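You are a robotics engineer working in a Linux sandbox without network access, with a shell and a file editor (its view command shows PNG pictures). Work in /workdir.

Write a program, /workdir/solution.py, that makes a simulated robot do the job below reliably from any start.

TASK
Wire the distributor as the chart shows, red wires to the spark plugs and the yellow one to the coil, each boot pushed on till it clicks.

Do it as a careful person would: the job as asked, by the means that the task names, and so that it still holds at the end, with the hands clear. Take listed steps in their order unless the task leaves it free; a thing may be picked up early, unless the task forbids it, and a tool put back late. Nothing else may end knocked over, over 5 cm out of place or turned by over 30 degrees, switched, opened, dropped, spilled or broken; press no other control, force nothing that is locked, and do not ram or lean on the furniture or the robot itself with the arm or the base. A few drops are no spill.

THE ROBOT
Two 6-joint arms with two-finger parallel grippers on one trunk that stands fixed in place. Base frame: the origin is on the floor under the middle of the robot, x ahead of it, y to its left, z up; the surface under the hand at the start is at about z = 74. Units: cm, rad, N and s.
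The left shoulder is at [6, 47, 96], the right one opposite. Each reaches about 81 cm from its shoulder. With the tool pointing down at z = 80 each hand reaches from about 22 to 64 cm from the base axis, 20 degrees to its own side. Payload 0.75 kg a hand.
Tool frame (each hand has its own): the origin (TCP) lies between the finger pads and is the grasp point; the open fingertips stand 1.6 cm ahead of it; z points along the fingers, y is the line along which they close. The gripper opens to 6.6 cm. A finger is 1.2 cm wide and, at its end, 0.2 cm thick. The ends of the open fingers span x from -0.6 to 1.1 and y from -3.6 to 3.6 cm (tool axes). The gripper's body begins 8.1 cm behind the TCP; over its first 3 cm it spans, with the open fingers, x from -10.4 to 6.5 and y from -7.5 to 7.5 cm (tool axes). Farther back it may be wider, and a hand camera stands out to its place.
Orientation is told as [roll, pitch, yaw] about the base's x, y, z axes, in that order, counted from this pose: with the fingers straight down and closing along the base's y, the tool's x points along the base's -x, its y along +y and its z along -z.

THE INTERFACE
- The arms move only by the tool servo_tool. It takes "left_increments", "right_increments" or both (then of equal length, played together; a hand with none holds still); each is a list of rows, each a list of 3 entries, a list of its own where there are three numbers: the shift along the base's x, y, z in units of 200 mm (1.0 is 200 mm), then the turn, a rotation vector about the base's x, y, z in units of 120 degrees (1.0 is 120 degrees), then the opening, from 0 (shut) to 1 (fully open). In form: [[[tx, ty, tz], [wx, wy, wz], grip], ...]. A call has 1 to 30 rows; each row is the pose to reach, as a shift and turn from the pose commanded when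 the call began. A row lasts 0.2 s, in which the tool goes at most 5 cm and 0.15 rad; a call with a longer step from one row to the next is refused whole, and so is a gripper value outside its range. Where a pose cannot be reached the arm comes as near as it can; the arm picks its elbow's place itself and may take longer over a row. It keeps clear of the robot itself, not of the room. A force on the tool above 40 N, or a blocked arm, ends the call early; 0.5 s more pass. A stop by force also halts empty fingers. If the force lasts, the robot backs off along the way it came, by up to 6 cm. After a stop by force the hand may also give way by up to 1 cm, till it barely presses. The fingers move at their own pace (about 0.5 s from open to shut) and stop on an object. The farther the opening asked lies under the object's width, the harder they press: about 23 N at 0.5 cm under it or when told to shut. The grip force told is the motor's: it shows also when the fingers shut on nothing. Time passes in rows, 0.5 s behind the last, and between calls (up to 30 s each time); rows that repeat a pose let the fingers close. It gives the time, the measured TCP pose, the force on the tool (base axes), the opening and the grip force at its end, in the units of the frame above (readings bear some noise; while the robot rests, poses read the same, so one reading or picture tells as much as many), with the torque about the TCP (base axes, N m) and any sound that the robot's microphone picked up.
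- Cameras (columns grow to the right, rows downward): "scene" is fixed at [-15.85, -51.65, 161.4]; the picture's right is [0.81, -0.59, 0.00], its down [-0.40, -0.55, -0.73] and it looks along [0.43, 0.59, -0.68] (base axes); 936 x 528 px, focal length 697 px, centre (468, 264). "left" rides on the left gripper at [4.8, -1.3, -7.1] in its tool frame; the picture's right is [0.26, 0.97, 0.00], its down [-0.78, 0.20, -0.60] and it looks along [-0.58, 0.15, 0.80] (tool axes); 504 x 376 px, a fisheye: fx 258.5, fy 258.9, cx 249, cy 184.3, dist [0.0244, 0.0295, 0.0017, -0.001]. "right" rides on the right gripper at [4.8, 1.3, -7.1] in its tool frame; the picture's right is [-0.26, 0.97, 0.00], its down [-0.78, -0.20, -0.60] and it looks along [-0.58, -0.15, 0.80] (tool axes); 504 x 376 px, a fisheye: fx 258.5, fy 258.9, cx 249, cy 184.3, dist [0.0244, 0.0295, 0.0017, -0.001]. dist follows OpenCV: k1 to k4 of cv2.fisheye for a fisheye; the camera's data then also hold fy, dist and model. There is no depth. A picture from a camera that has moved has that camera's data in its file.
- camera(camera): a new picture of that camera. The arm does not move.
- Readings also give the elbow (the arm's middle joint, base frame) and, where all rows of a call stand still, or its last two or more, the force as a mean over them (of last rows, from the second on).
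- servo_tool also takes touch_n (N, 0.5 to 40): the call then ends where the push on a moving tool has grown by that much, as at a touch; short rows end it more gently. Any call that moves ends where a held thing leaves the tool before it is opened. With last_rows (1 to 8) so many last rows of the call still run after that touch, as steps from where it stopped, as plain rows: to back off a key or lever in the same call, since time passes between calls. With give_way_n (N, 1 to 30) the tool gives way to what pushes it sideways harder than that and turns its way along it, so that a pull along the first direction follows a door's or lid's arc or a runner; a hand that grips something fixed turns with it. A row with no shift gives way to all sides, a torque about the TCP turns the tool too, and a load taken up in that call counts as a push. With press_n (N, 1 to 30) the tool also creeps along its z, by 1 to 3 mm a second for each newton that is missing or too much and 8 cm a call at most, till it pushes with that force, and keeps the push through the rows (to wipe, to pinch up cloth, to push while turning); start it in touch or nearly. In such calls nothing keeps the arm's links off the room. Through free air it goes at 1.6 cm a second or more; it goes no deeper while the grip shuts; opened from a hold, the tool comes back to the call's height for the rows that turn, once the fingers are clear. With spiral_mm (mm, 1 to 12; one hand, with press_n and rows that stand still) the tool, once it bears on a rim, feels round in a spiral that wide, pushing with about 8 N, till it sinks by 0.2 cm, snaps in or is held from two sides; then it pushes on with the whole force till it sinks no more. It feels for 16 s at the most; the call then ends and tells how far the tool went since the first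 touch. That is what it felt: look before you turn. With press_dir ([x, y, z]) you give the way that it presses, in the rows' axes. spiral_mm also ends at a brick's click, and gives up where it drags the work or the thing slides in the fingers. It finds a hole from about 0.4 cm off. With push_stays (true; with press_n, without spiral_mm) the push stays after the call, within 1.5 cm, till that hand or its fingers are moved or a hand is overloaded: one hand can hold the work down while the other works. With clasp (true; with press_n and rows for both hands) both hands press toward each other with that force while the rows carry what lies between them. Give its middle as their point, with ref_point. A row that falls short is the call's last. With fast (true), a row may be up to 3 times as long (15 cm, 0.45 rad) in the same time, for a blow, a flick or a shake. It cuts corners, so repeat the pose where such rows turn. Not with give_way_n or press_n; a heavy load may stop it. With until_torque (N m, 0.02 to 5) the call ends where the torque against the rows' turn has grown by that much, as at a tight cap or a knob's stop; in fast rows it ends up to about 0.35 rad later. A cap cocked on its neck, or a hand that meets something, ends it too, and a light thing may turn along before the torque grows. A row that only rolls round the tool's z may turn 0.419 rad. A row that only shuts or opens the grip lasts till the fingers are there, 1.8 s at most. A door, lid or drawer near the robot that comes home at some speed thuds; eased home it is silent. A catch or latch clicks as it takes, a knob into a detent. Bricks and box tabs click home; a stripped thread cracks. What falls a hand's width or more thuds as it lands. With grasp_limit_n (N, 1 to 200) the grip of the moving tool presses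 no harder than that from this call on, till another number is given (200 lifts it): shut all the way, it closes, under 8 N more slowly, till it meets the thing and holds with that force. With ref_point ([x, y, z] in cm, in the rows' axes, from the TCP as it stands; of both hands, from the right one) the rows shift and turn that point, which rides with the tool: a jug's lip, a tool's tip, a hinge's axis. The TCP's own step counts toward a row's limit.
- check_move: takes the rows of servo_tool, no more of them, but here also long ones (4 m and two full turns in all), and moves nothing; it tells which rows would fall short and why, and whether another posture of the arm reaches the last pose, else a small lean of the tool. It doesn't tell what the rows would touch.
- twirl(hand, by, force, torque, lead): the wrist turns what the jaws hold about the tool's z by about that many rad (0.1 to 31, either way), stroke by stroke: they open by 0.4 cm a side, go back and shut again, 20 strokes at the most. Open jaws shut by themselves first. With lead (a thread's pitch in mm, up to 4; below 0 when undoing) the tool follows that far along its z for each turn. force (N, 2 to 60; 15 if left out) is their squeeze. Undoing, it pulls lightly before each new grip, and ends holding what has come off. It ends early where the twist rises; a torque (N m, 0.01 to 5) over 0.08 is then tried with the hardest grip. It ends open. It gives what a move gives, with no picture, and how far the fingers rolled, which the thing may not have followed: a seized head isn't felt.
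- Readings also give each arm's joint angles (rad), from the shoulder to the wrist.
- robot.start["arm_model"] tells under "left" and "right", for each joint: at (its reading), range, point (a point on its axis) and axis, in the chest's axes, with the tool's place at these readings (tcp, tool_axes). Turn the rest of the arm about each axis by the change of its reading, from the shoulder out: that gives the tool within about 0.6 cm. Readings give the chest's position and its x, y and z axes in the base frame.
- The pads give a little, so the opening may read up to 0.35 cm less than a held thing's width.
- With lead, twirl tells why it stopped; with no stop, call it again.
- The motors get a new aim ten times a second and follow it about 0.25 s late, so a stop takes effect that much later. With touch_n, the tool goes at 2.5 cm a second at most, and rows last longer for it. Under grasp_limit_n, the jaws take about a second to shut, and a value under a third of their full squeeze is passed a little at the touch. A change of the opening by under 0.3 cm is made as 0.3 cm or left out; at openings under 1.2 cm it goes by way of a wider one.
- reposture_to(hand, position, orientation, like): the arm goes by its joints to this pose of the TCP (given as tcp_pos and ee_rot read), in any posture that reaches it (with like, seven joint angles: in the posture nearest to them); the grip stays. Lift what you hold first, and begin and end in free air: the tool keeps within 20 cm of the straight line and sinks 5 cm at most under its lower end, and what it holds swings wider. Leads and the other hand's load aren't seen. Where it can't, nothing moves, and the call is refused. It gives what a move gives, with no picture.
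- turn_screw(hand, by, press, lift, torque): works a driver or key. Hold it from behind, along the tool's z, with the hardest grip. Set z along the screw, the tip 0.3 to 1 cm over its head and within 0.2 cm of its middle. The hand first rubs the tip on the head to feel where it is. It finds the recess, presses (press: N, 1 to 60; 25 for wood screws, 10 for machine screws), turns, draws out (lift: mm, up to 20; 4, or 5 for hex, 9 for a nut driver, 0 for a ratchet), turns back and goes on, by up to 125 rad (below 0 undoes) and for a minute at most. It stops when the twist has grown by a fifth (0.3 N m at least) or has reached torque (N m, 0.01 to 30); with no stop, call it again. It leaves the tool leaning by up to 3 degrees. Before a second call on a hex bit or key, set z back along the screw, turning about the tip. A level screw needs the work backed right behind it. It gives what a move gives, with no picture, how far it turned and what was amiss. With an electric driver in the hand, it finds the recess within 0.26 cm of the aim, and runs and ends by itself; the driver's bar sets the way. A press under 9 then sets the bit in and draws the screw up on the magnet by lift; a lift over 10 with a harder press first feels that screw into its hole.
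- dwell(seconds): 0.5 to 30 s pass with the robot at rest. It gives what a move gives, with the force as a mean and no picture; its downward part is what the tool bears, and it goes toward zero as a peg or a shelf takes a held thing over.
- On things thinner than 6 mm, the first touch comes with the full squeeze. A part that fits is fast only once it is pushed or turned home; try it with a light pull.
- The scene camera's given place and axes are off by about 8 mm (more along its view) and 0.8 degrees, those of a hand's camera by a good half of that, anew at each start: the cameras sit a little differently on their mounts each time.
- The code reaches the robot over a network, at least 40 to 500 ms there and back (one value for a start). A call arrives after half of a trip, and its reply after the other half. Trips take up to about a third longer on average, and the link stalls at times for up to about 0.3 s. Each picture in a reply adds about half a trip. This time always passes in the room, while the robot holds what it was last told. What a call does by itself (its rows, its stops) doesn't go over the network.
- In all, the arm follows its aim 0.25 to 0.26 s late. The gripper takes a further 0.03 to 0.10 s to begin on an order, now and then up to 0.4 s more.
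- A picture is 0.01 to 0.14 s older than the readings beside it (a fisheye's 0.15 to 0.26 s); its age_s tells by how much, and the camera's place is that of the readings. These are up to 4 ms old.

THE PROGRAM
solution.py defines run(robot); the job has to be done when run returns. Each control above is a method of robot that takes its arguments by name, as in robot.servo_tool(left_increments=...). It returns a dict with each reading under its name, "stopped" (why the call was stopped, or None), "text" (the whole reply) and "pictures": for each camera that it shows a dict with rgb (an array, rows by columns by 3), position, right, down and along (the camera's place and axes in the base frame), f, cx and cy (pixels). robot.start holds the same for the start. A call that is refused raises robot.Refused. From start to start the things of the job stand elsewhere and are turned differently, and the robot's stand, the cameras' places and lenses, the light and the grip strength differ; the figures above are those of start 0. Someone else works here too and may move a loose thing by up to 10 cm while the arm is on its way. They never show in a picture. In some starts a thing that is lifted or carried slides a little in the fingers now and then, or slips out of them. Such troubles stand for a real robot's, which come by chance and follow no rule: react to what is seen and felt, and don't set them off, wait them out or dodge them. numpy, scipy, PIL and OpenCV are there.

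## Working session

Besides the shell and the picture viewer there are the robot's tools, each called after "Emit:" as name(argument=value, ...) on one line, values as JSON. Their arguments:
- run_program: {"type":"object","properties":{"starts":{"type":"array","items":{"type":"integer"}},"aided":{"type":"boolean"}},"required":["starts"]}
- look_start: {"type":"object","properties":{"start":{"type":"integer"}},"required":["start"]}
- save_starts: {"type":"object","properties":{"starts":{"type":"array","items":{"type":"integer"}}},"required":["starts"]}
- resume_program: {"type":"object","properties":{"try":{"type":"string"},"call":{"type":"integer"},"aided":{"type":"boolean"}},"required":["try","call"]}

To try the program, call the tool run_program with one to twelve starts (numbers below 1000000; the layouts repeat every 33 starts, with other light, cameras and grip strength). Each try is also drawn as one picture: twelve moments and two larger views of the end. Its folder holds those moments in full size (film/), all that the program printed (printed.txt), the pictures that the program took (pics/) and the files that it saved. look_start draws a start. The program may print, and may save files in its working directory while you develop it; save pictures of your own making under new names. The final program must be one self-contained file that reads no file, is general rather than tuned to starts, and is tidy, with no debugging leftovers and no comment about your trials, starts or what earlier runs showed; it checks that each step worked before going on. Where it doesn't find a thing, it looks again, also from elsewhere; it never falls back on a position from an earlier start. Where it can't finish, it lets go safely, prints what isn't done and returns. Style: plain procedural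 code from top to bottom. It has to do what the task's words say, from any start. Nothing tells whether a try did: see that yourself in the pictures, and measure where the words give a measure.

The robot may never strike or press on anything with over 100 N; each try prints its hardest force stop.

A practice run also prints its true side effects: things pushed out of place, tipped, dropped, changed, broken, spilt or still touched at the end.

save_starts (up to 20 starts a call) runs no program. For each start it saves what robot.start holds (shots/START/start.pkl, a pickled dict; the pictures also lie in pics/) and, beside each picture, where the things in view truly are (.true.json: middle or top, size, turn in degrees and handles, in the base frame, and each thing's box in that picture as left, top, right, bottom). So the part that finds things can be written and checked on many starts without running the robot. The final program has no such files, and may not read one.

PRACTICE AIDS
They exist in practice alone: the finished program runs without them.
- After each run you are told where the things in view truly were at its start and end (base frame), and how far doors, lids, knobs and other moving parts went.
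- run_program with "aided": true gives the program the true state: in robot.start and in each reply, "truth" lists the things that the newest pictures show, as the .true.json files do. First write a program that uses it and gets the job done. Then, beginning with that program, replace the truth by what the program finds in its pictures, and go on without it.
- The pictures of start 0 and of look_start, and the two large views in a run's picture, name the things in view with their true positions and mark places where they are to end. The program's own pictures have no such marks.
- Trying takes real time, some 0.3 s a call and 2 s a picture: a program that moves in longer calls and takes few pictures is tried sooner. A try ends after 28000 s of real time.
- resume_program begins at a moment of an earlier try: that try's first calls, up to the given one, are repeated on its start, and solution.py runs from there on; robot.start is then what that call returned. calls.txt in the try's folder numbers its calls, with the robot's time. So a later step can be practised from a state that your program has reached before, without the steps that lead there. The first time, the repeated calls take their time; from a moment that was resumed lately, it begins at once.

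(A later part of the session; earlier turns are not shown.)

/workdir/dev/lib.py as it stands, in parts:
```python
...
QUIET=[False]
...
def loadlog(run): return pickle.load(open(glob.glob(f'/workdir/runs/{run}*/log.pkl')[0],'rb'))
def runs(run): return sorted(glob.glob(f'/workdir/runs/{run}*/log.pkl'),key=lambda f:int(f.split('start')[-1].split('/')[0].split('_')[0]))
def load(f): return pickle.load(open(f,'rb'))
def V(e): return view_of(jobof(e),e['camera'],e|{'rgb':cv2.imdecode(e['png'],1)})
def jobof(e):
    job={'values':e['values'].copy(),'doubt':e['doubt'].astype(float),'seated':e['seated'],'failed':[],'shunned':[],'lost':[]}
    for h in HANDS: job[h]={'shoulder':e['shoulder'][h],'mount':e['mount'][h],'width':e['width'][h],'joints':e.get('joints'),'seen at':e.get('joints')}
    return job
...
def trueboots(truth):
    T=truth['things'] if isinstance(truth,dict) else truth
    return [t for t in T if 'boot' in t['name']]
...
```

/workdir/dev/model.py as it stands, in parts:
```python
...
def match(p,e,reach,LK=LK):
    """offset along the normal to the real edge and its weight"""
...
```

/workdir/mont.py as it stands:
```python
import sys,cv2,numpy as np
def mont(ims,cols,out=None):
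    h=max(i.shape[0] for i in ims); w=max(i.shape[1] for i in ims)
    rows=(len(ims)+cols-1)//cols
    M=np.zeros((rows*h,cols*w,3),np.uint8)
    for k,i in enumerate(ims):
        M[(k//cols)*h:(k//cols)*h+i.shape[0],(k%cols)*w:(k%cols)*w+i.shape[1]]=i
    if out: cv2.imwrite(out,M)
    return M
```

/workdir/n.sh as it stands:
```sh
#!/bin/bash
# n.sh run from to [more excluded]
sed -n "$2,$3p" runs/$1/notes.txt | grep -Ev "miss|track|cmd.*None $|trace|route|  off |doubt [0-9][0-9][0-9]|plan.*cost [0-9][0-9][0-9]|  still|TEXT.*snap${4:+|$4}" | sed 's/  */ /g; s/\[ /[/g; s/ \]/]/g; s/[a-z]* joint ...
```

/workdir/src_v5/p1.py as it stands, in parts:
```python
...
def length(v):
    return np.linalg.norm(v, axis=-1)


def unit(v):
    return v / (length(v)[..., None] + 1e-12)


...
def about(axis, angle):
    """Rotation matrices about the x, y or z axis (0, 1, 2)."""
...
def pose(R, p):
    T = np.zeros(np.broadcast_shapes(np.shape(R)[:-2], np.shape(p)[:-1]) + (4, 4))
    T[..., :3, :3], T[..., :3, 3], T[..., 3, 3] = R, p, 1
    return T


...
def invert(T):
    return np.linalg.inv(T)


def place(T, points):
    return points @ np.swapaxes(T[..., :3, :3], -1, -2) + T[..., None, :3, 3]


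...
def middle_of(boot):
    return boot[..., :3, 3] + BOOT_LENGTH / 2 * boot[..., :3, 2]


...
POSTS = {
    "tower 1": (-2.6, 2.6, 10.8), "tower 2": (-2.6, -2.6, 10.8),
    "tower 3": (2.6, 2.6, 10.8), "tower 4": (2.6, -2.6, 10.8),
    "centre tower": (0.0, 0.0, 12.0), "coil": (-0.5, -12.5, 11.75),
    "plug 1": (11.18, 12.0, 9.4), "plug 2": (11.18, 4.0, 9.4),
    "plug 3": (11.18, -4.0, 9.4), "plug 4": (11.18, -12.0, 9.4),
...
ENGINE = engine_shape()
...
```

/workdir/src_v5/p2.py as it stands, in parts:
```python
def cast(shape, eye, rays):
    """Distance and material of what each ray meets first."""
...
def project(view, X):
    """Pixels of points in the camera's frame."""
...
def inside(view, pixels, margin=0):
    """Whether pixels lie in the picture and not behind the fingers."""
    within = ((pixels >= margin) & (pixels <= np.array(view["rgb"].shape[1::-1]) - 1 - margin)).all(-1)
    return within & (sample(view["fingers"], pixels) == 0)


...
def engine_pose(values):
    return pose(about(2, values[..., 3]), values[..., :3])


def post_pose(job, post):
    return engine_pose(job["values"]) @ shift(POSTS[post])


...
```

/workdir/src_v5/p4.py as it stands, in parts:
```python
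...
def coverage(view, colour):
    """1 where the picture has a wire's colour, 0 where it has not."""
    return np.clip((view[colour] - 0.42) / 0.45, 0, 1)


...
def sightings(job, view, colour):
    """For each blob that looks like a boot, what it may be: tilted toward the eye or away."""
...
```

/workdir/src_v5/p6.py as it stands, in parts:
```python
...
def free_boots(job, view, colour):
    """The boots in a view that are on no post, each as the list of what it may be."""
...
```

View /workdir/tmp_f.png

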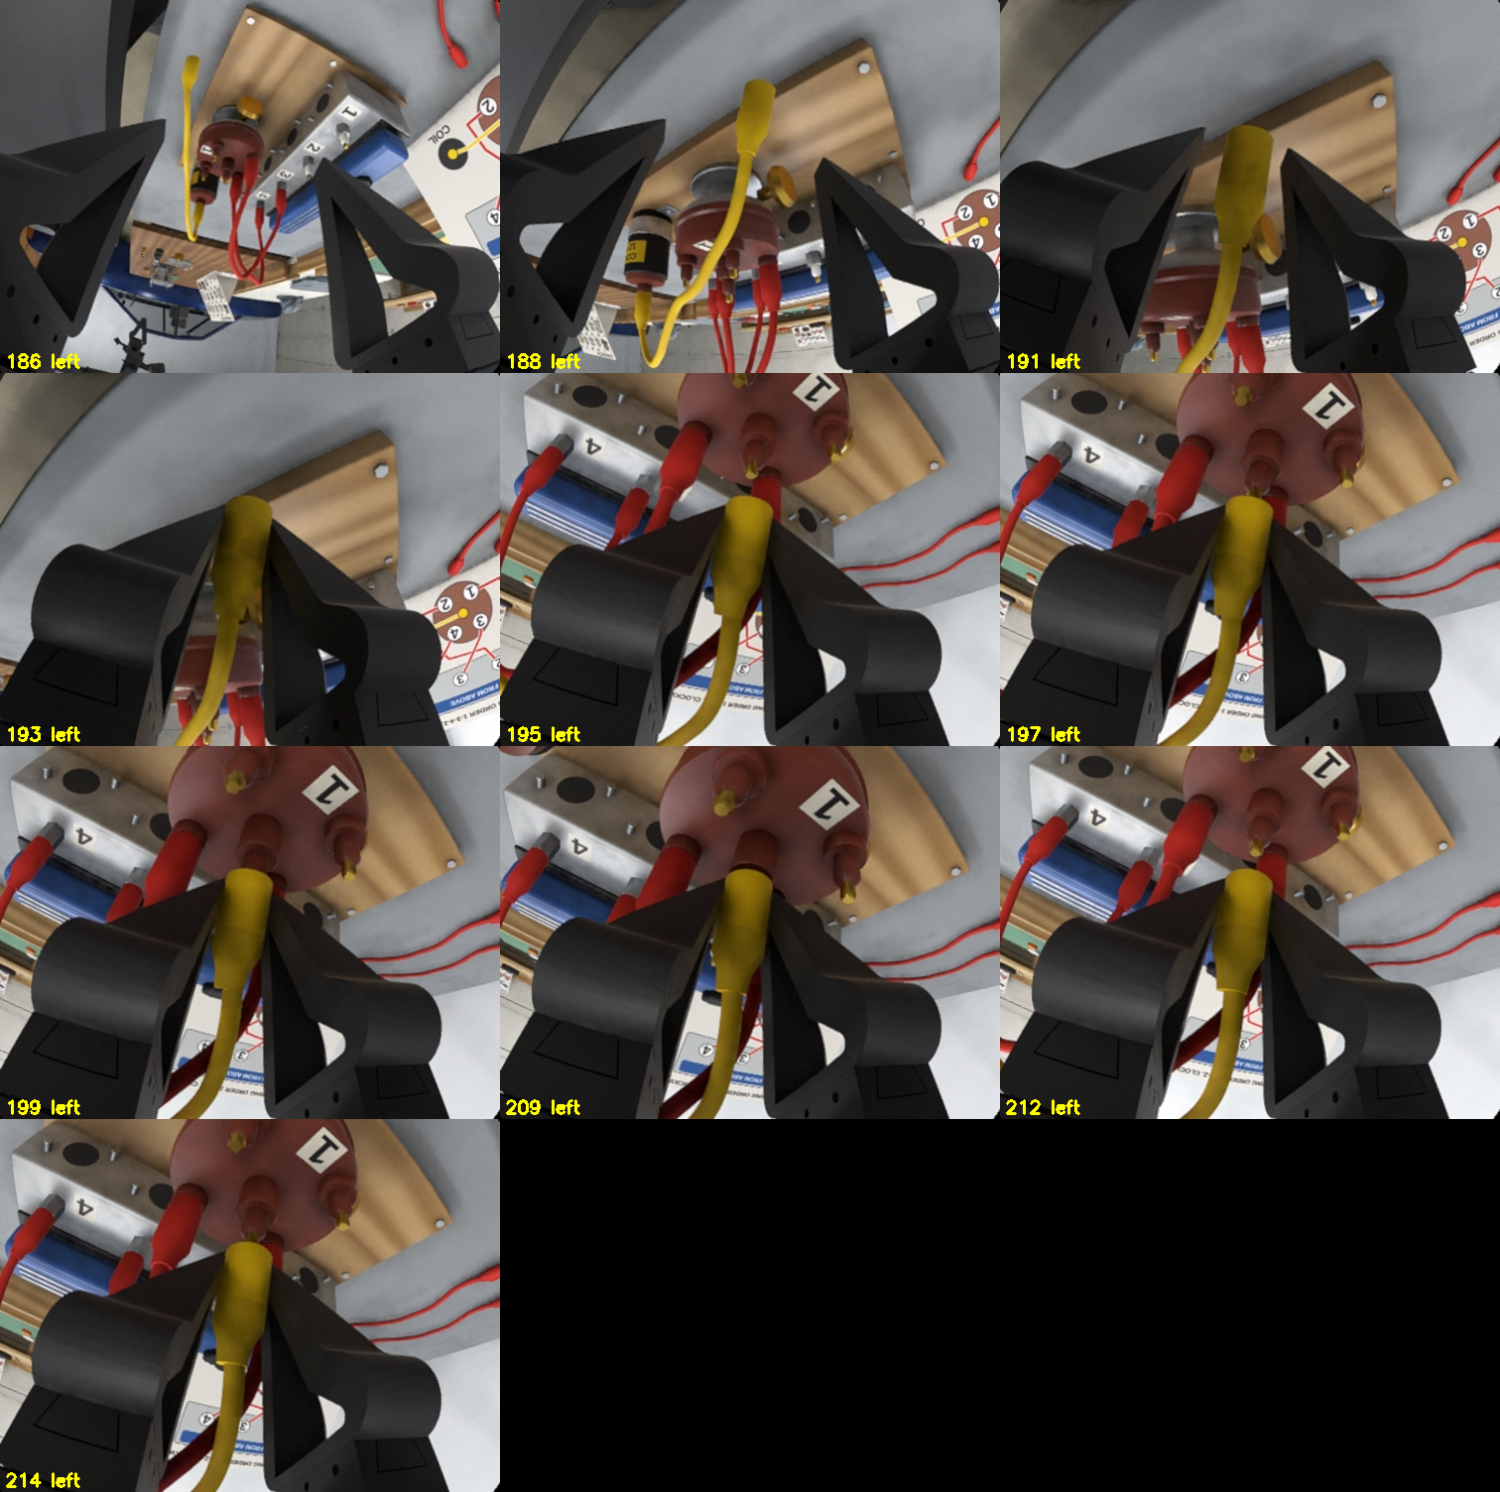

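```bash
cd /workdir && python - <<'E'
import re,glob,numpy as np
rows=[]
for f in sorted(glob.glob('runs/02[35]_start*/notes.txt')):
    L=open(f).read().splitlines(); post=None; first=False; last=None
    for i,l in enumerate(L):
        m=re.match(r'  seat (.*) spin',l)
        if m: post=m[1]
        if l.startswith('  held mouth') and 'TRUE' in l: last=l
        if l.startswith('=== step'): first=True
        if l.startswith('  over') and first and last:
            first=False
            w=np.array(re.search(r'world \[(.*?)\]',last)[1].split(),float); t=int(last.split(' t')[-1])
            rows.append((abs(t-np.degrees(np.arccos(min(1,w[5]/np.linalg.norm(w[3:]))))),f.split('/')[1],post,i,last[:95]))
rows.sort(reverse=True)
e=np.array([r[0] for r in rows]); print(len(e),np.percentile(e,[50,75,90,95,99]))
y=np.array([r[0] for r in rows if r[2] in('coil','centre tower')]); print(len(y),np.percentile(y,[50,75,90,95,99]))
for r in rows[:14]: print(round(r[0]),*r[1:])
E
for s in "21 446 560" "26 227 300" "37 250 320"; do set -- $s; echo == $1; W=200 ./n.sh 025_start$1 $2 $3 "push" | head -28; done
```

```text
252 [ 1.4270613   2.          3.94270613  4.77987921 12.52973819]
54 [ 1.4270613   2.          3.7569308   5.42233307 10.35951945]
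21 025_start51 tower 2 694   held mouth [ 1.73 -0.33  0.81] axis [-0.96  0.12 -0.24] fit 0.42 w 1.66 world [28.12  7.16 91
14 025_start19 centre tower 490   held mouth [ 1.05 -0.08  1.01] axis [-0.4  -0.06 -0.92] fit 0.88 w 1.60 world [36.79  9.91 92
13 023_start10 plug 1 758   held mouth [ 1.54 -0.05  2.51] axis [-0.56 -0.   -0.83] fit 0.60 w 1.67 world [47.14 22.44 89
12 023_start4 tower 2 1060   held mouth [1.02 0.01 2.31] axis [-0.51 -0.05 -0.86] fit 0.61 w 1.66 world [38.82  7.84 90.34
8 023_start8 plug 3 114   held mouth [ 1.29 -0.11  2.45] axis [-0.69  0.01 -0.72] fit 0.77 w 1.66 world [53.74  5.29 89
7 023_start6 coil 477   held mouth [ 1.58 -0.1   2.09] axis [-0.7   0.02 -0.71] fit 0.83 w 1.69 world [36.41 -2.95 92
6 023_start10 plug 1 1138   held mouth [1.82 0.04 0.62] axis [-1.    0.03 -0.05] fit 0.77 w 1.52 world [47.26 22.48 89.9 
6 025_start43 coil 453   held mouth [ 1.81 -0.13  1.97] axis [-0.78  0.01 -0.63] fit 0.82 w 1.71 world [35.3  -2.18 92
6 025_start28 tower 4 345   held mouth [1.4  0.06 1.92] axis [-0.8  -0.05 -0.6 ] fit 0.50 w 1.65 world [34.09 -2.79 90.95
5 025_start20 plug 1 815   held mouth [1.32 0.06 1.47] axis [-0.71 -0.03 -0.7 ] fit 0.65 w 1.68 world [47.59 21.92 89.78
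5 023_start18 coil 450   held mouth [ 1.55 -0.19  2.07] axis [-0.7   0.01 -0.72] fit 0.80 w 1.70 world [30.49 -2.55 92
5 023_start16 plug 3 115   held mouth [1.2  0.06 2.06] axis [-0.67 -0.01 -0.75] fit 0.93 w 1.68 world [52.74  1.1  89.57
5 023_start12 plug 3 126   held mouth [1.26 0.07 2.31] axis [-0.68 -0.03 -0.74] fit 0.88 w 1.68 world [47.67  1.17 89.67
5 023_start10 tower 4 301   held mouth [1.61 0.09 1.71] axis [-0.82  0.03 -0.57] fit 0.93 w 1.67 world [38.55  7.89 91.16
== 21
=== step ['centre tower', 'coil'] call 171
 option [56.78 -29.97 76.48 -0.97 -0.04 0.25] doubt 3.0 fit 0.87  TRUE [57.9, -29.9, 74.9] y-83 t90
 plan right [56.78 -29.97 76.48 -0.97 -0.04 0.25] cost 26.1 slant 63 depth 1.0 roll 70 gap 0.48
 plan right [56.78 -29.97 76.48 -0.97 -0.04 0.25] cost 9.2 slant 63 depth 1.0 roll 70 gap 0.48
 again [57.67 -30.14 75.05 -0.98 -0.12 0.16] surprise 3.0 fit 0.96 lying 2.2 TRUE [57.9, -29.9, 74.9] y-83 t90
 plan right [57.67 -30.14 75.05 -0.98 -0.12 0.16] cost 8.9 slant 63 depth 1.0 roll 70 gap 0.47
 again [57.67 -30.13 75.09 -0.98 -0.13 0.12] surprise 0.5 fit 0.94 lying 1.9 TRUE [57.9, -29.9, 74.9] y-83 t90
 held mouth [1.34 -0.03 1.55] axis [-0.89 -0.02 -0.45] fit 0.86 w 1.70 world [57.78 -30.22 75.1 -0.99 -0.1 0.02] TRUE [58.0, -30.0, 75.0] y-84 t91
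 seat coil spin 100 cost 5.1 [1.06 0.15 2.35 -2.14 0.59 2.57] cable 3.4
 upright 0.0 -30.0 16.0 0.55 cost -4.9 snag 0.0
 TEXT 181  heard: thud | stopped in row 10 (right hand): the held thing left the tool; the commanded pose is now the measured one
 cmd right 30 t 407.1 F [-4.6, -1.7, -1.7] w 0.0 stopped in row 10 (right hand): the held thing left the tool; the commanded pose is now the measured one 
=== result coil False lost
=== step ['centre tower', 'coil'] call 185
 option [60.18 -28.59 76.72 -0.92 -0.11 0.38] doubt 2.8 fit 0.91  TRUE [61.0, -28.3, 74.9] y-83 t90
 plan right [60.18 -28.59 76.72 -0.92 -0.11 0.38] cost 25.6 slant 63 depth 1.0 roll 70 gap 0.46
 plan right [60.18 -28.59 76.72 -0.92 -0.11 0.38] cost 8.7 slant 63 depth 1.0 roll 70 gap 0.46
 again [60.81 -28.59 75.14 -0.96 -0.15 0.28] surprise 2.6 fit 0.95 lying 4.8 TRUE [61.0, -28.3, 74.9] y-83 t90
 plan right [60.81 -28.59 75.14 -0.96 -0.15 0.28] cost 8.2 slant 63 depth 1.0 roll 70 gap 0.45
 again [60.84 -28.6 75.17 -0.97 -0.16 0.21] surprise 0.7 fit 0.80 lying 5.2 TRUE [61.0, -28.3, 74.9] y-83 t90
 held mouth [1.25 -0.01 1.53] axis [-0.89 -0.02 -0.46] fit 0.87 w 1.70 world [60.91 -28.69 75.28 -0.99 -0.11 0.03] TRUE [61.1, -28.4, 75.0] y-84 t91
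 seat coil spin 100 cost 5.1 [1.06 0.16 2.34 -2.13 0.59 2.55] cable 3.4
 upright 0.0 -30.0 16.0 0.55 cost -4.9 snag 0.0
 held mouth [1.26 -0.01 1.55] axis [-0.89 -0. -0.46] fit 0.79 w 1.70 world [35.87 -12.75 92.12 0. 0.01 1.] TRUE [36.1, -12.4, 92.0] y125 t3
 over [0.05 0.09 4.35] lean [0. 0.01]
 held mouth [1.24 -0.01 1.55] axis [-0.89 0. -0.45] fit 0.84 w 1.70 world [35.82 -12.91 90.27 0.01 0.01 1.] TRUE [36.1, -12.6, 90.1] y125 t2
 over [0.03 -0.06 2.53] lean [0. 0.01]
 held mouth [1.25 -0.02 1.57] axis [-0.89 0. -0.45] fit 0.87 w 1.70 world [35.77 -12.81 88.98 0. -0.01 1.] TRUE [36.0, -12.5, 88.9] y125 t2
== 26
=== step ['tower 4', 'plug 4'] call 96
 option [33.07 -11.71 76.55 0.82 -0.28 0.5] doubt 2.2 fit 0.92  TRUE [32.9, -11.5, 74.9] y-104 t90
 plan right [33.07 -11.71 76.55 0.82 -0.28 0.5] cost 17.3 slant 55 depth 1.0 skew -27 roll 290 gap 0.41
 plan right [33.07 -11.71 76.55 0.82 -0.28 0.5] cost 22.8 slant 47 depth 1.0 skew -14 roll 290 gap 0.40
 plan right [33.07 -11.71 76.55 0.82 -0.28 0.5] cost 25.7 slant 55 depth 1.0 skew -27 roll 290 gap 0.41
 option [63.15 -18.78 73.22 -0.97 0.24 -0.01] doubt 2.9 fit 0.97  TRUE [61.8, -18.8, 74.9] y-104 t90
 plan right [63.15 -18.78 73.22 -0.97 0.24 -0.01] cost 45.8 slant 63 depth 1.0 roll 70 gap 0.41
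 plan right [63.15 -18.78 73.22 -0.97 0.24 -0.01] cost 28.8 slant 63 depth 1.0 roll 70 gap 0.41
 option [32.89 -11.55 74.87 0.87 -0.39 0.3] doubt 2.2 fit 0.97  TRUE [32.9, -11.5, 74.9] y-104 t90
 plan right [32.89 -11.55 74.87 0.87 -0.39 0.3] cost 18.2 slant 47 depth 1.0 skew -27 roll 290 gap 0.41
 plan right [32.89 -11.55 74.87 0.87 -0.39 0.3] cost 23.5 slant 47 depth 1.0 skew -27 roll 290 gap 0.41
 plan right [32.89 -11.55 74.87 0.87 -0.39 0.3] cost 27.0 slant 55 depth 1.0 skew -27 roll 290 gap 0.44
 option [62.46 -18.41 73.98 -0.98 0.2 0.08] doubt 2.8 fit 0.99  TRUE [61.8, -18.8, 74.9] y-104 t90
 plan right [62.46 -18.41 73.98 -0.98 0.2 0.08] cost 45.8 slant 63 depth 1.0 roll 70 gap 0.44
 plan right [62.46 -18.41 73.98 -0.98 0.2 0.08] cost 28.7 slant 63 depth 1.0 roll 70 gap 0.44
 plan right [33.07 -11.71 76.55 0.82 -0.28 0.5] cost 17.3 slant 55 depth 1.0 skew -27 roll 290 gap 0.41
 again [33.06 -11.5 75.21 0.93 -0.26 0.26] surprise 4.4 fit 0.96 lying 4.5 TRUE [32.9, -11.5, 74.9] y-104 t90
 plan right [33.06 -11.5 75.21 0.93 -0.26 0.26] cost 17.7 slant 55 depth 1.0 skew -27 roll 290 gap 0.39
 again [33.04 -11.47 75.02 0.95 -0.24 0.21] surprise 1.0 fit 0.86 lying 4.5 TRUE [32.9, -11.5, 74.9] y-104 t90
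 held mouth [0.99 -0.02 1.05] axis [-0.83 0.03 -0.55] fit 0.81 w 1.67 world [32.82 -12.06 75.21 0.77 -0.64 -0.01] TRUE [32.7, -12.1, 75.1] y-129 t89
 seat tower 4 spin 300 cost 43.3 [1.33 0.76 1.23 -1.1 1.03 1.78] cable 3.8
 upright -5.0 -30.0 16.0 0.55 cost -4.7 snag 0.0
 held mouth [0.98 -0.03 1.04] axis [-0.83 0.01 -0.55] fit 0.59 w 1.63 world [33.84 7.39 90.97 -0. -0.01 1.] TRUE [34.0, 7.4, 91.0] y-69 t1
 over [-0.11 -0.02 4.15] lean [-0. -0.02]
 held mouth [1.26 -0.08 0.52] axis [-0.86 -0.01 -0.52] fit 0.62 w 1.63 world [33.62 7.28 89.61 0.05 -0.01 1.] TRUE [34.2, 7.5, 89.5] y-69 t1
== 37
=== step ['tower 4', 'plug 4'] call 102
 option [39.13 -11.36 74.69 0.97 -0.15 0.2] doubt 2.1 fit 0.98  TRUE [39.2, -11.4, 74.9] y-95 t90
 plan right [39.13 -11.36 74.69 0.97 -0.15 0.2] cost 18.7 slant 55 depth 1.0 skew -27 roll 290 gap 0.41
 plan right [39.13 -11.36 74.69 0.97 -0.15 0.2] cost 26.1 slant 47 depth 1.0 skew -27 roll 290 gap 0.39
 plan right [39.13 -11.36 74.69 0.97 -0.15 0.2] cost 25.8 slant 55 depth 1.0 skew -27 roll 290 gap 0.41
 option [69.8 -13.77 73.37 -0.99 0.1 -0.02] doubt 2.4 fit 0.98  TRUE [68.8, -13.9, 74.9] y-95 t90
 plan right [69.8 -13.77 73.37 -0.99 0.1 -0.02] cost 46.0 slant 47 depth 1.0 skew 27 roll 70 gap 0.36
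 plan right [69.8 -13.77 73.37 -0.99 0.1 -0.02] cost 32.0 slant 47 depth 1.0 skew 27 roll 70 gap 0.36
 plan right [69.8 -13.77 73.37 -0.99 0.1 -0.02] cost 83.2 slant 55 depth 1.0 skew 27 roll 90 gap -0.05
 plan right [39.13 -11.36 74.69 0.97 -0.15 0.2] cost 18.7 slant 55 depth 1.0 skew -27 roll 290 gap 0.41
 again [39.2 -11.46 74.77 0.98 -0.1 0.11] surprise 0.7 fit 0.96 lying 0.9 TRUE [39.2, -11.4, 74.9] y-95 t90
 plan right [39.2 -11.46 74.77 0.98 -0.1 0.11] cost 18.5 slant 55 depth 1.0 skew -27 roll 290 gap 0.41
 again [39.21 -11.45 74.77 0.99 -0.09 0.09] surprise 0.1 fit 0.95 lying 0.9 TRUE [39.2, -11.4, 74.9] y-95 t90
 held mouth [0.63 0.03 1.39] axis [-0.82 0.01 -0.57] fit 1.00 w 1.66 world [39.26 -12.07 74.88 0.85 -0.53 0.01] TRUE [39.1, -12.1, 74.9] y-121 t90
 seat tower 4 spin 300 cost 46.3 [1.18 0.88 1. -1.05 0.92 1.51] cable 5.3
=== result tower 4 False 
=== step ['tower 4', 'plug 4'] call 117
 option [38.22 -11.96 73.78 0.94 -0.33 -0.04] doubt 2.2 fit 0.98  TRUE [38.5, -12.3, 74.9] y-110 t90
 plan right [38.22 -11.96 73.78 0.94 -0.33 -0.04] cost 27.3 slant 55 depth 1.0 skew -14 roll 290 gap 0.38
 plan right [38.22 -11.96 73.78 0.94 -0.33 -0.04] cost 35.6 slant 47 depth 1.0 skew -14 roll 290 gap 0.36
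 plan right [38.22 -11.96 73.78 0.94 -0.33 -0.04] cost 29.4 slant 85 depth 1.0 roll 280 gap 0.38
 option [66.79 -14.62 73.63 -0.99 -0.12 -0.02] doubt 2.5 fit 0.98  TRUE [66.1, -14.7, 74.9] y-83 t90
 plan right [66.79 -14.62 73.63 -0.99 -0.12 -0.02] cost 29.5 slant 55 depth 1.0 skew 14 roll 70 gap 0.38
 plan right [66.79 -14.62 73.63 -0.99 -0.12 -0.02] cost 18.0 slant 55 depth 1.0 skew 14 roll 70 gap 0.38
 plan right [66.79 -14.62 73.63 -0.99 -0.12 -0.02] cost 31.9 slant 55 depth 1.0 skew 14 roll 70 gap 0.38
```

```bash
cd /workdir/dev; cat > t36.py <<'E'
from lib import *
L=loadlog('025_start27'); ims=[]
for e in L:
    if e['call'] in (382,390,380):
        v=V(e); job=jobof(e)
        ims+= [v['rgb'][:,:,::-1].copy(), cv2.cvtColor(np.uint8(255*coverage(v,'red')),8), cv2.cvtColor(np.uint8(np.clip(v['red']*170,0,255)),8)]
        print(e['call'],[(f[0]['state'],round(f[0]['fit'],2),round(f[0]['score'],2)) for f in sightings(job,v,'red')])
cv2.imwrite('/workdir/tmp_f.png',np.vstack([np.hstack(ims[k:k+3]) for k in range(0,len(ims),3)]))
E
python t36.py
```

```text
380 [(array([30.51, 14.46, 84.72,  0.81,  0.43,  0.39]), np.float64(0.98), np.float64(0.96)), (array([47.55, 14.06, 84.82, -0.25, -0.31,  0.92]), np.float64(0.61), np.float64(0.75)), (array([47.01, 21.7 , 85.73, -0.2 , -0.14,  0.97]), np.float64(1.0), np.float64(0.97))]
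382 [(array([29.17, 14.31, 86.2 ,  0.24,  0.35,  0.91]), np.float64(0.51), np.float64(0.82)), (array([38.49, 12.74, 87.18, -0.28,  0.08,  0.96]), np.float64(0.74), np.float64(0.94)), (array([46.81, 21.87, 85.68, -0.27, -0.06,  0.96]), np.float64(0.96), np.float64(0.95)), (array([47.3 , 14.  , 85.61,  0.74, -0.06,  0.67]), np.float64(0.98), np.float64(1.0)), (array([48.05,  2.52, 84.93,  0.25,  0.1 ,  0.96]), np.float64(0.67), np.float64(0.8)), (array([47.95, 17.47, 83.88,  0.79,  0.5 ,  0.35]), np.float64(0.42), np.float64(0.85)), (array([55.27, 26.15, 95.84,  0.86, -0.29, -0.42]), np.float64(0.52), np.float64(0.78)), (array([51.32, 20.03, 87.62,  0.2 ,  0.49,  0.85]), np.float64(0.45), np.float64(0.79)), (array([56.81, 21.73, 87.98, -0.05,  0.46,  0.89]), np.float64(0.68), np.float64(0.79)), (array([57.6 , 23.34, 90.51,  0.56,  0.5 ,  0.66]), np.float64(0.61), np.float64(0.82)), (array([58.25, 24.52, 92.31,  0.53,  0.51,  0.68]), np.float64(0.67), np.float64(0.8)), (array([56.29, -0.19, 93.98,  0.2 ,  0.71,  0.68]), np.float64(0.57), np.float64(0.69)), (array([56.21,  2.64, 95.92,  0.89,  0.2 ,  0.41]), np.float64(0.41), np.float64(0.76)), (array([61.16,  7.77, 99.87,  0.67,  0.61,  0.43]), np.float64(0.61), np.float64(0.8)), (array([61.62, 26.24, 94.04,  0.56,  0.48,  0.67]), np.float64(0.65), np.float64(0.73)), (array([60.95,  6.65, 89.81,  0.65, -0.37,  0.67]), np.float64(0.59), np.float64(0.8))]
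390 [(array([28.73, 14.63, 85.72, -0.26,  0.52,  0.81]), np.float64(0.53), np.float64(0.79)), (array([38.52, 12.73, 86.95,  0.06, -0.01,  1.  ]), np.float64(0.7), np.float64(0.77)), (array([33.51,  7.63, 87.61,  0.08,  0.04,  1.  ]), np.float64(0.62), np.float64(0.88)), (array([41.31, 14.88, 86.75,  0.92, -0.16,  0.37]), np.float64(0.61), np.float64(0.71)), (array([46.11, 10.03, 86.8 , -0.91,  0.2 , -0.36]), np.float64(0.44), np.float64(0.7)), (array([47.62, -2.69, 89.56,  0.65, -0.34,  0.67]), np.float64(0.55), np.float64(0.7)), (array([54.55, 13.88, 88.33,  0.23,  0.49,  0.84]), np.float64(0.62), np.float64(0.7)), (array([60.16, 14.51, 90.07, -0.08,  0.51,  0.86]), np.float64(0.62), np.float64(0.75)), (array([ 54.42,   2.02, 103.19,   0.88,  -0.43,  -0.2 ]), np.float64(0.56), np.float64(0.73)), (array([57.84, -8.8 , 94.05,  0.29,  0.32,  0.9 ]), np.float64(0.5), np.float64(0.71)), (array([60.53, 15.38, 91.54,  0.58, -0.47, -0.67]), np.float64(0.67), np.float64(0.77)), (array([61.14, 16.09, 92.77,  0.63, -0.47, -0.62]), np.float64(0.63), np.float64(0.79))]
```

View /workdir/tmp_f.png

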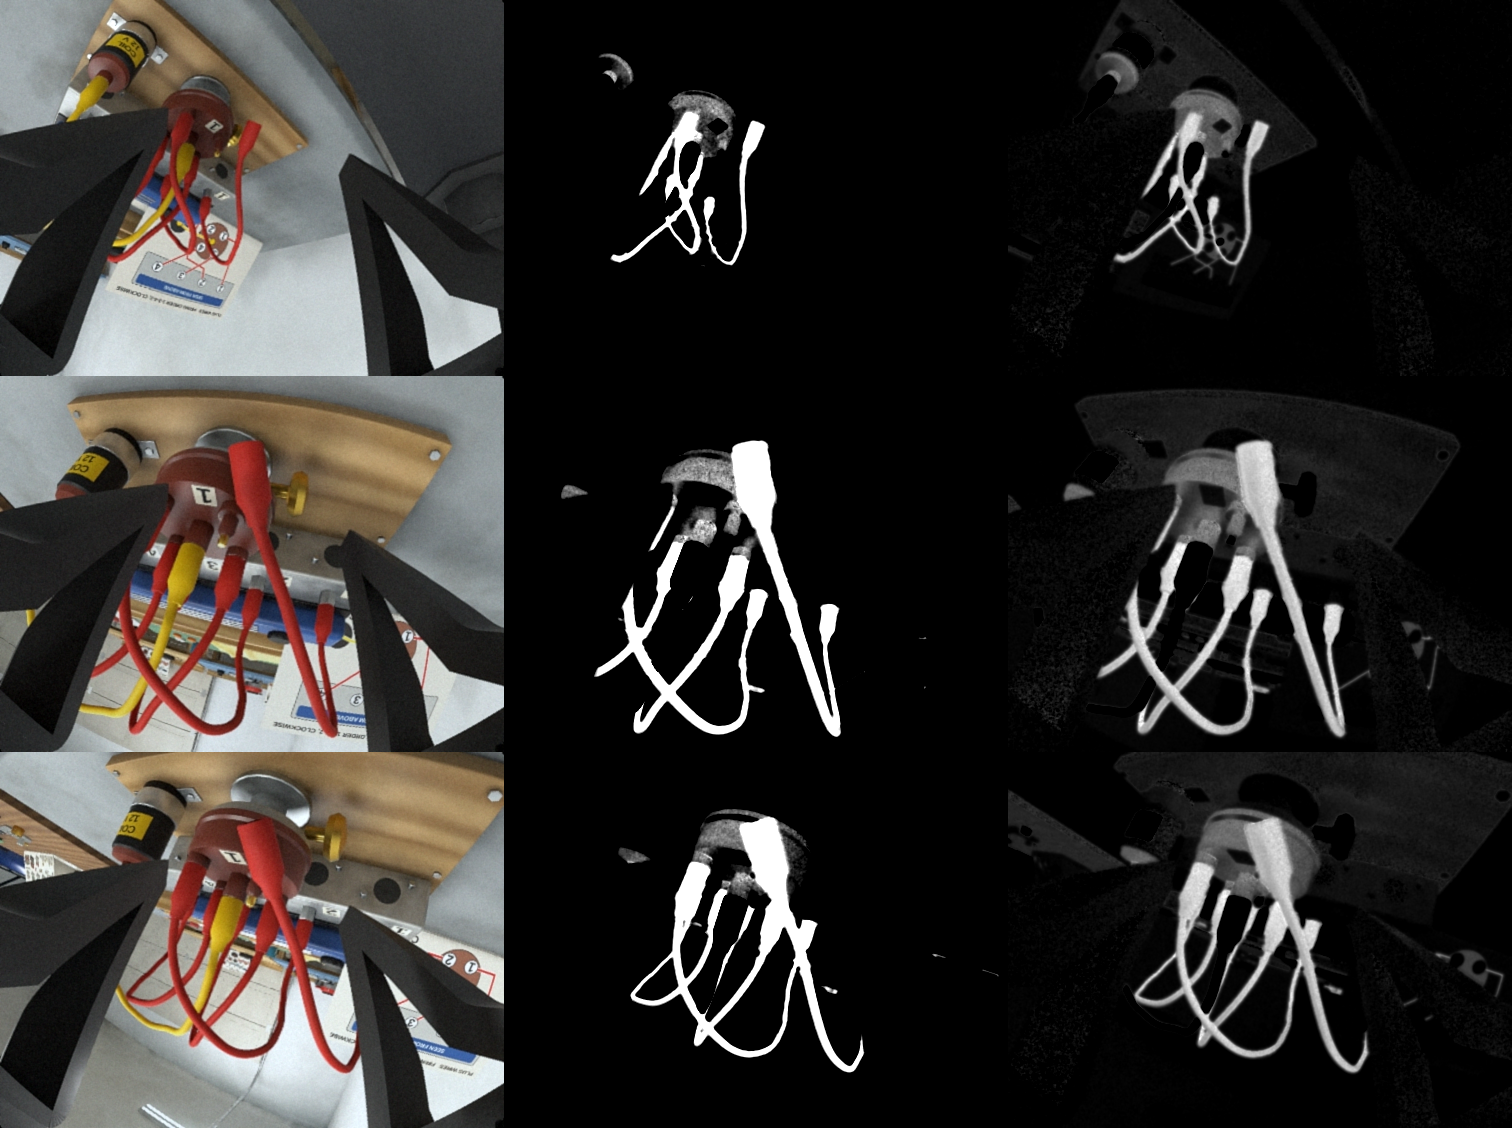

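```bash
cd /workdir/dev; nproc; cat > t37.py <<'E'
from lib import *
import multiprocessing as mp
QUIET[0]=True
def one(f):
    out=[]
    for e in load(f):
        if e['camera']=='scene' or e['width'][e['camera']]<3 or not e['truth']: continue
        job=jobof(e); v=None
        TB=trueboots(e['truth'])
        posts=np.array([middle_of(post_pose(job,p)) for p in POSTS])
        for colour in ('red','yellow'):
            T=[np.array(t['centre']) for t in TB if colour in t['name']]
            free=[c for c in T if length(posts-c).min()>1]
            if not free: continue
            v=v or V(e); eye=v['pose'][:3,3]
            B=free_boots(job,v,colour)
            def hit(s,c):
                d=s['state'][:3]-eye; return length(np.cross(unit(d),c-eye))<1.1 and abs(np.log(length(d)/length(c-eye)))<.2
            for c in free:
                X=place(invert(v['pose']),c+np.vstack([np.eye(3),-np.eye(3)])*1.8)
                if X[:,2].min()<3 or length(c-eye)>42 or not inside(v,project(v,X),3).all(): continue
                le=place(invert(engine_pose(job['values'])),np.array([eye,c]))
                if cast(ENGINE,le[0],unit(le[1:]-le[0]))[0][0]<length(c-eye)-2.5: continue
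                fit=max([b[0]['fit'] for b in B if hit(b[0],c)],default=0)
                out.append(('T',colour,c[2]>77,fit,f.split('/')[-2],e['call'],length(c-eye)))
            for b in B:
                if not any(hit(s,c) for s in b for c in T): out.append(('F',colour,b[0]['state'][2]>77,b[0]['fit'],f.split('/')[-2],e['call'],length(b[0]['state'][:3]-eye)))
    return out
if __name__=='__main__':
    t=time.time()
    R=sum(mp.Pool(int(os.environ.get('NP',4))).map(one,[f for r in sys.argv[2:] for f in runs(r)],1),[])
    pickle.dump(R,open(sys.argv[1],'wb'))
    for kind in 'TF':
        for colour in ('red','yellow'):
            for air in (0,1):
                f=np.array([r[3] for r in R if r[:3]==(kind,colour,air)])
                print(kind,colour,'air' if air else 'table',len(f),np.histogram(f,[-1,.1,.7,.75,.8,.85,.9,1.1])[0])
    print(time.time()-t)
E
OMP_NUM_THREADS=1 python t37.py /tmp/b0.pkl 025 023
```

```text
2
T red table 771 [ 80   6   2  12   8  15 648]
T red air 336 [ 93   5   7   3   6  13 209]
T yellow table 210 [ 15   5   8   5   9  15 153]
T yellow air 98 [25  4  5  7  6  7 44]
F red table 105 [ 0 12  1  6  6  9 71]
F red air 383 [  0 272  58  27  12   6   8]
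F yellow table 19 [0 3 5 0 1 5 5]
F yellow air 70 [ 0 49 11  6  3  0  1]
207.1320285797119
```

```bash
cd /workdir/dev; cat > t38.py <<'E'
from lib import *
R=pickle.load(open(sys.argv[1],'rb')); colour=sys.argv[2]
M=[r for r in R if r[:3]==('T',colour,True) and r[3]<.7]
print(np.histogram([r[6] for r in M],[0,10,14,20,25,30,35,45])[0],np.histogram([r[6] for r in R if r[:3]==('T',colour,True)],[0,10,14,20,25,30,35,45])[0])
M=M[::max(1,len(M)//24)][:24]; ims=[]
for r in M:
    e=[e for e in loadlog(r[4]+'/../'+r[4])] if 0 else load(f'/workdir/runs/{r[4]}/log.pkl')
    e=[x for x in e if x['call']==r[5] and x['camera']!='scene'][0]; v=V(e); eye=v['pose'][:3,3]
    c=min([np.array(t['centre']) for t in trueboots(e['truth']) if colour in t['name']],key=lambda c:abs(length(c-eye)-r[6]))
    u=project(v,place(invert(v['pose']),c[None]))[0]
    im=cv2.getRectSubPix(v['rgb'][:,:,::-1].copy(),(125,125),tuple(map(float,u))); im=cv2.resize(im,(250,250),interpolation=cv2.INTER_CUBIC)
    cv2.circle(im,(125,125),2,(0,255,0),-1); cv2.putText(im,'%s %d d%.0f f%.2f'%(r[4].replace('_start',' '),r[5],r[6],r[3]),(2,14),0,.5,(0,255,255),1); ims.append(im)
while len(ims)%6: ims.append(0*ims[0])
cv2.imwrite('/workdir/tmp_f.png',np.vstack([np.hstack(ims[k:k+6]) for k in range(0,len(ims),6)]))
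E
python t38.py /tmp/b0.pkl red
```

```text
[ 0  4  7 12 20 30 25] [  8  57  60  20  34 128  29]
```

View /workdir/tmp_f.png

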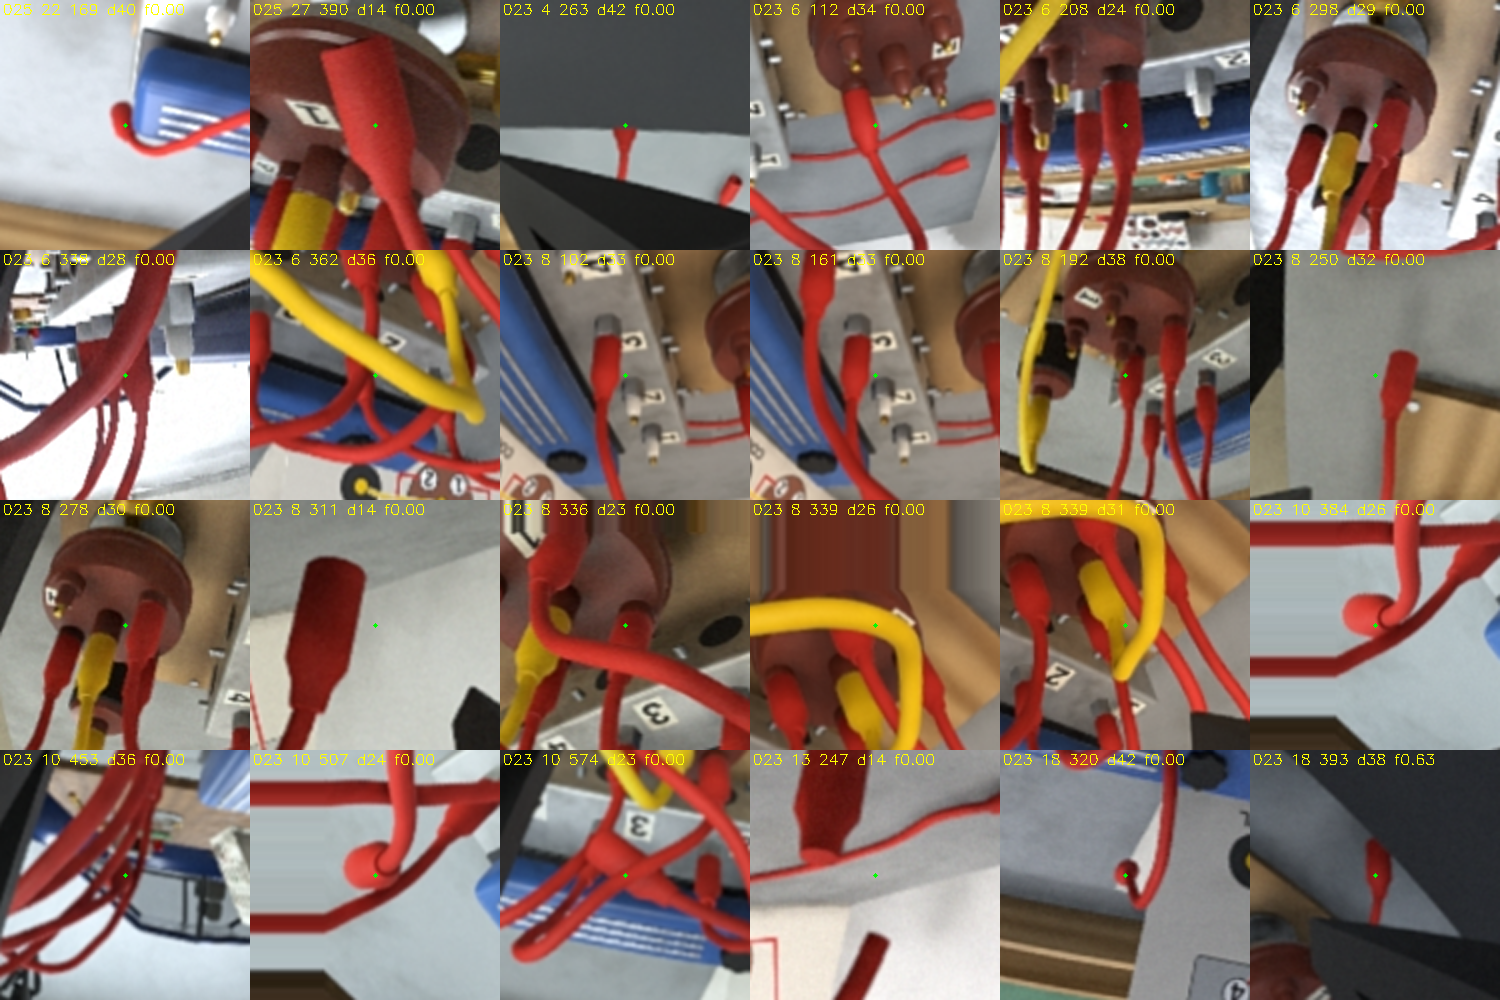

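```bash
cd /workdir/dev; python - <<'E'
from lib import *
L=loadlog('025_start27'); e=L[5]
T=e['truth']; T=T['things'] if isinstance(T,dict) else T
for t in T: print({k:t[k] for k in t if k in('name','centre','yaw','tilt','size','top')})
print(e['values'][:4], L[-1]['values'][:4])
E
```

```text
{'name': 'red plug wire', 'centre': [40.1, 33.4, 74.4]}
{'name': 'red boot', 'centre': [26.0, 28.1, 74.9], 'size': [1.8, 1.8, 4.2], 'yaw': -79.0, 'tilt': 90}
{'name': 'red boot', 'centre': [55.2, 33.9, 74.9], 'size': [1.8, 1.8, 4.2], 'yaw': -79.0, 'tilt': 90}
{'name': 'red plug wire', 'centre': [39.7, 41.3, 74.4]}
{'name': 'red boot', 'centre': [24.7, 39.2, 74.9], 'size': [1.8, 1.8, 4.2], 'yaw': -91.0, 'tilt': 90}
{'name': 'red boot', 'centre': [54.5, 38.6, 74.9], 'size': [1.8, 1.8, 4.2], 'yaw': -91.0, 'tilt': 90}
{'name': 'red plug wire', 'centre': [42.4, 50.9, 74.4]}
{'name': 'red boot', 'centre': [27.4, 52.0, 74.9], 'size': [1.8, 1.8, 4.2], 'yaw': -103.0, 'tilt': 90}
{'name': 'red boot', 'centre': [56.4, 45.1, 74.9], 'size': [1.8, 1.8, 4.2], 'yaw': -103.0, 'tilt': 90}
{'name': 'red plug wire', 'centre': [41.9, -16.9, 74.4]}
{'name': 'red boot', 'centre': [27.0, -14.2, 74.9], 'size': [1.8, 1.8, 4.2], 'yaw': -91.0, 'tilt': 90}
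{'name': 'red boot', 'centre': [56.8, -14.6, 74.9], 'size': [1.8, 1.8, 4.2], 'yaw': -91.0, 'tilt': 90}
{'name': 'yellow coil wire', 'centre': [56.7, -23.1, 74.4]}
{'name': 'yellow boot', 'centre': [41.9, -26.0, 74.9], 'size': [1.8, 1.8, 4.2], 'yaw': -70.0, 'tilt': 90}
{'name': 'yellow boot', 'centre': [69.8, -15.6, 74.9], 'size': [1.8, 1.8, 4.2], 'yaw': -70.0, 'tilt': 90}
{'name': 'wiring chart', 'centre': [76.5, 40.6, 87.3], 'size': [42.0, 19.3, 26.5], 'yaw': -94.0, 'tilt': 0}
[36.22 10.2  74.   -0.  ] [36.17 10.05 73.96 -0.  ]
```

```bash
cd /workdir/dev; cat >> lib.py <<'E'
def truth_frame(L):
    """engine-frame pose in the true base frame, from the seated boots"""
    P={}
    for e in L:
        if not e['truth']: continue
        TB=[t for t in trueboots(e['truth']) if t['tilt']<8]
        for p in e['seated']:
            m=middle_of(post_pose(e,p))
            for t in TB:
                if length(np.array(t['centre'])-m)<2: P.setdefault(p,[]).append(t['centre'])
    a=np.array([POSTS[p] for p in P])+[0,0,2.1]; b=np.array([np.median(P[p],0) for p in P])
    if len(a)<2: return engine_pose(L[-1]['values'])
    da,db=a-a.mean(0),b-b.mean(0); th=np.arctan2((da[:,0]*db[:,1]-da[:,1]*db[:,0]).sum(),(da[:,:2]*db[:,:2]).sum())
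    return pose(about(2,th),b.mean(0)-about(2,th)@a.mean(0))
def trues(e,F,colour=''):
    M=engine_pose(e['values'])@invert(F)
    return [(M@[*t['centre'],1])[:3] for t in trueboots(e['truth']) if colour in t['name']]
E
python - <<'E'
s=open('t37.py').read()
s=s.replace("    for e in load(f):\n","    L=load(f); F=truth_frame(L)\n    for e in L:\n").replace("T=[np.array(t['centre']) for t in TB if colour in t['name']]","T=trues(e,F,colour)")
open('t37.py','w').write(s)
s=open('t38.py').read()
s=s.replace("    e=[x for x in e","    F=truth_frame(e); e=[x for x in e").replace("[np.array(t['centre']) for t in trueboots(e['truth']) if colour in t['name']]","trues(e,F,colour)")
open('t38.py','w').write(s)
E
NP=2 OMP_NUM_THREADS=1 python t37.py /tmp/b0.pkl 025 023; python t38.py /tmp/b0.pkl red; cp ../tmp_f.png /tmp/a.png;  python t38.py /tmp/b0.pkl yellow
```

```text
T red table 770 [ 25   4   3  12  10  19 697]
T red air 290 [ 36   5   8   3   7  16 215]
T yellow table 212 [  7   5   9   5   9  16 161]
T yellow air 94 [18  6  5  6  8  6 45]
F red table 16 [ 0 10  1  4  1  0  0]
F red air 372 [  0 269  57  27  12   5   2]
F yellow table 7 [0 3 3 0 0 1 0]
F yellow air 67 [ 0 49 11  6  1  0  0]
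212.01698517799377
[ 0  3  6  7  3 10 12] [ 18  57  60  15  16 108  16]
[2 0 4 3 2 8 5] [ 4 14 21  4  6 35 10]
```

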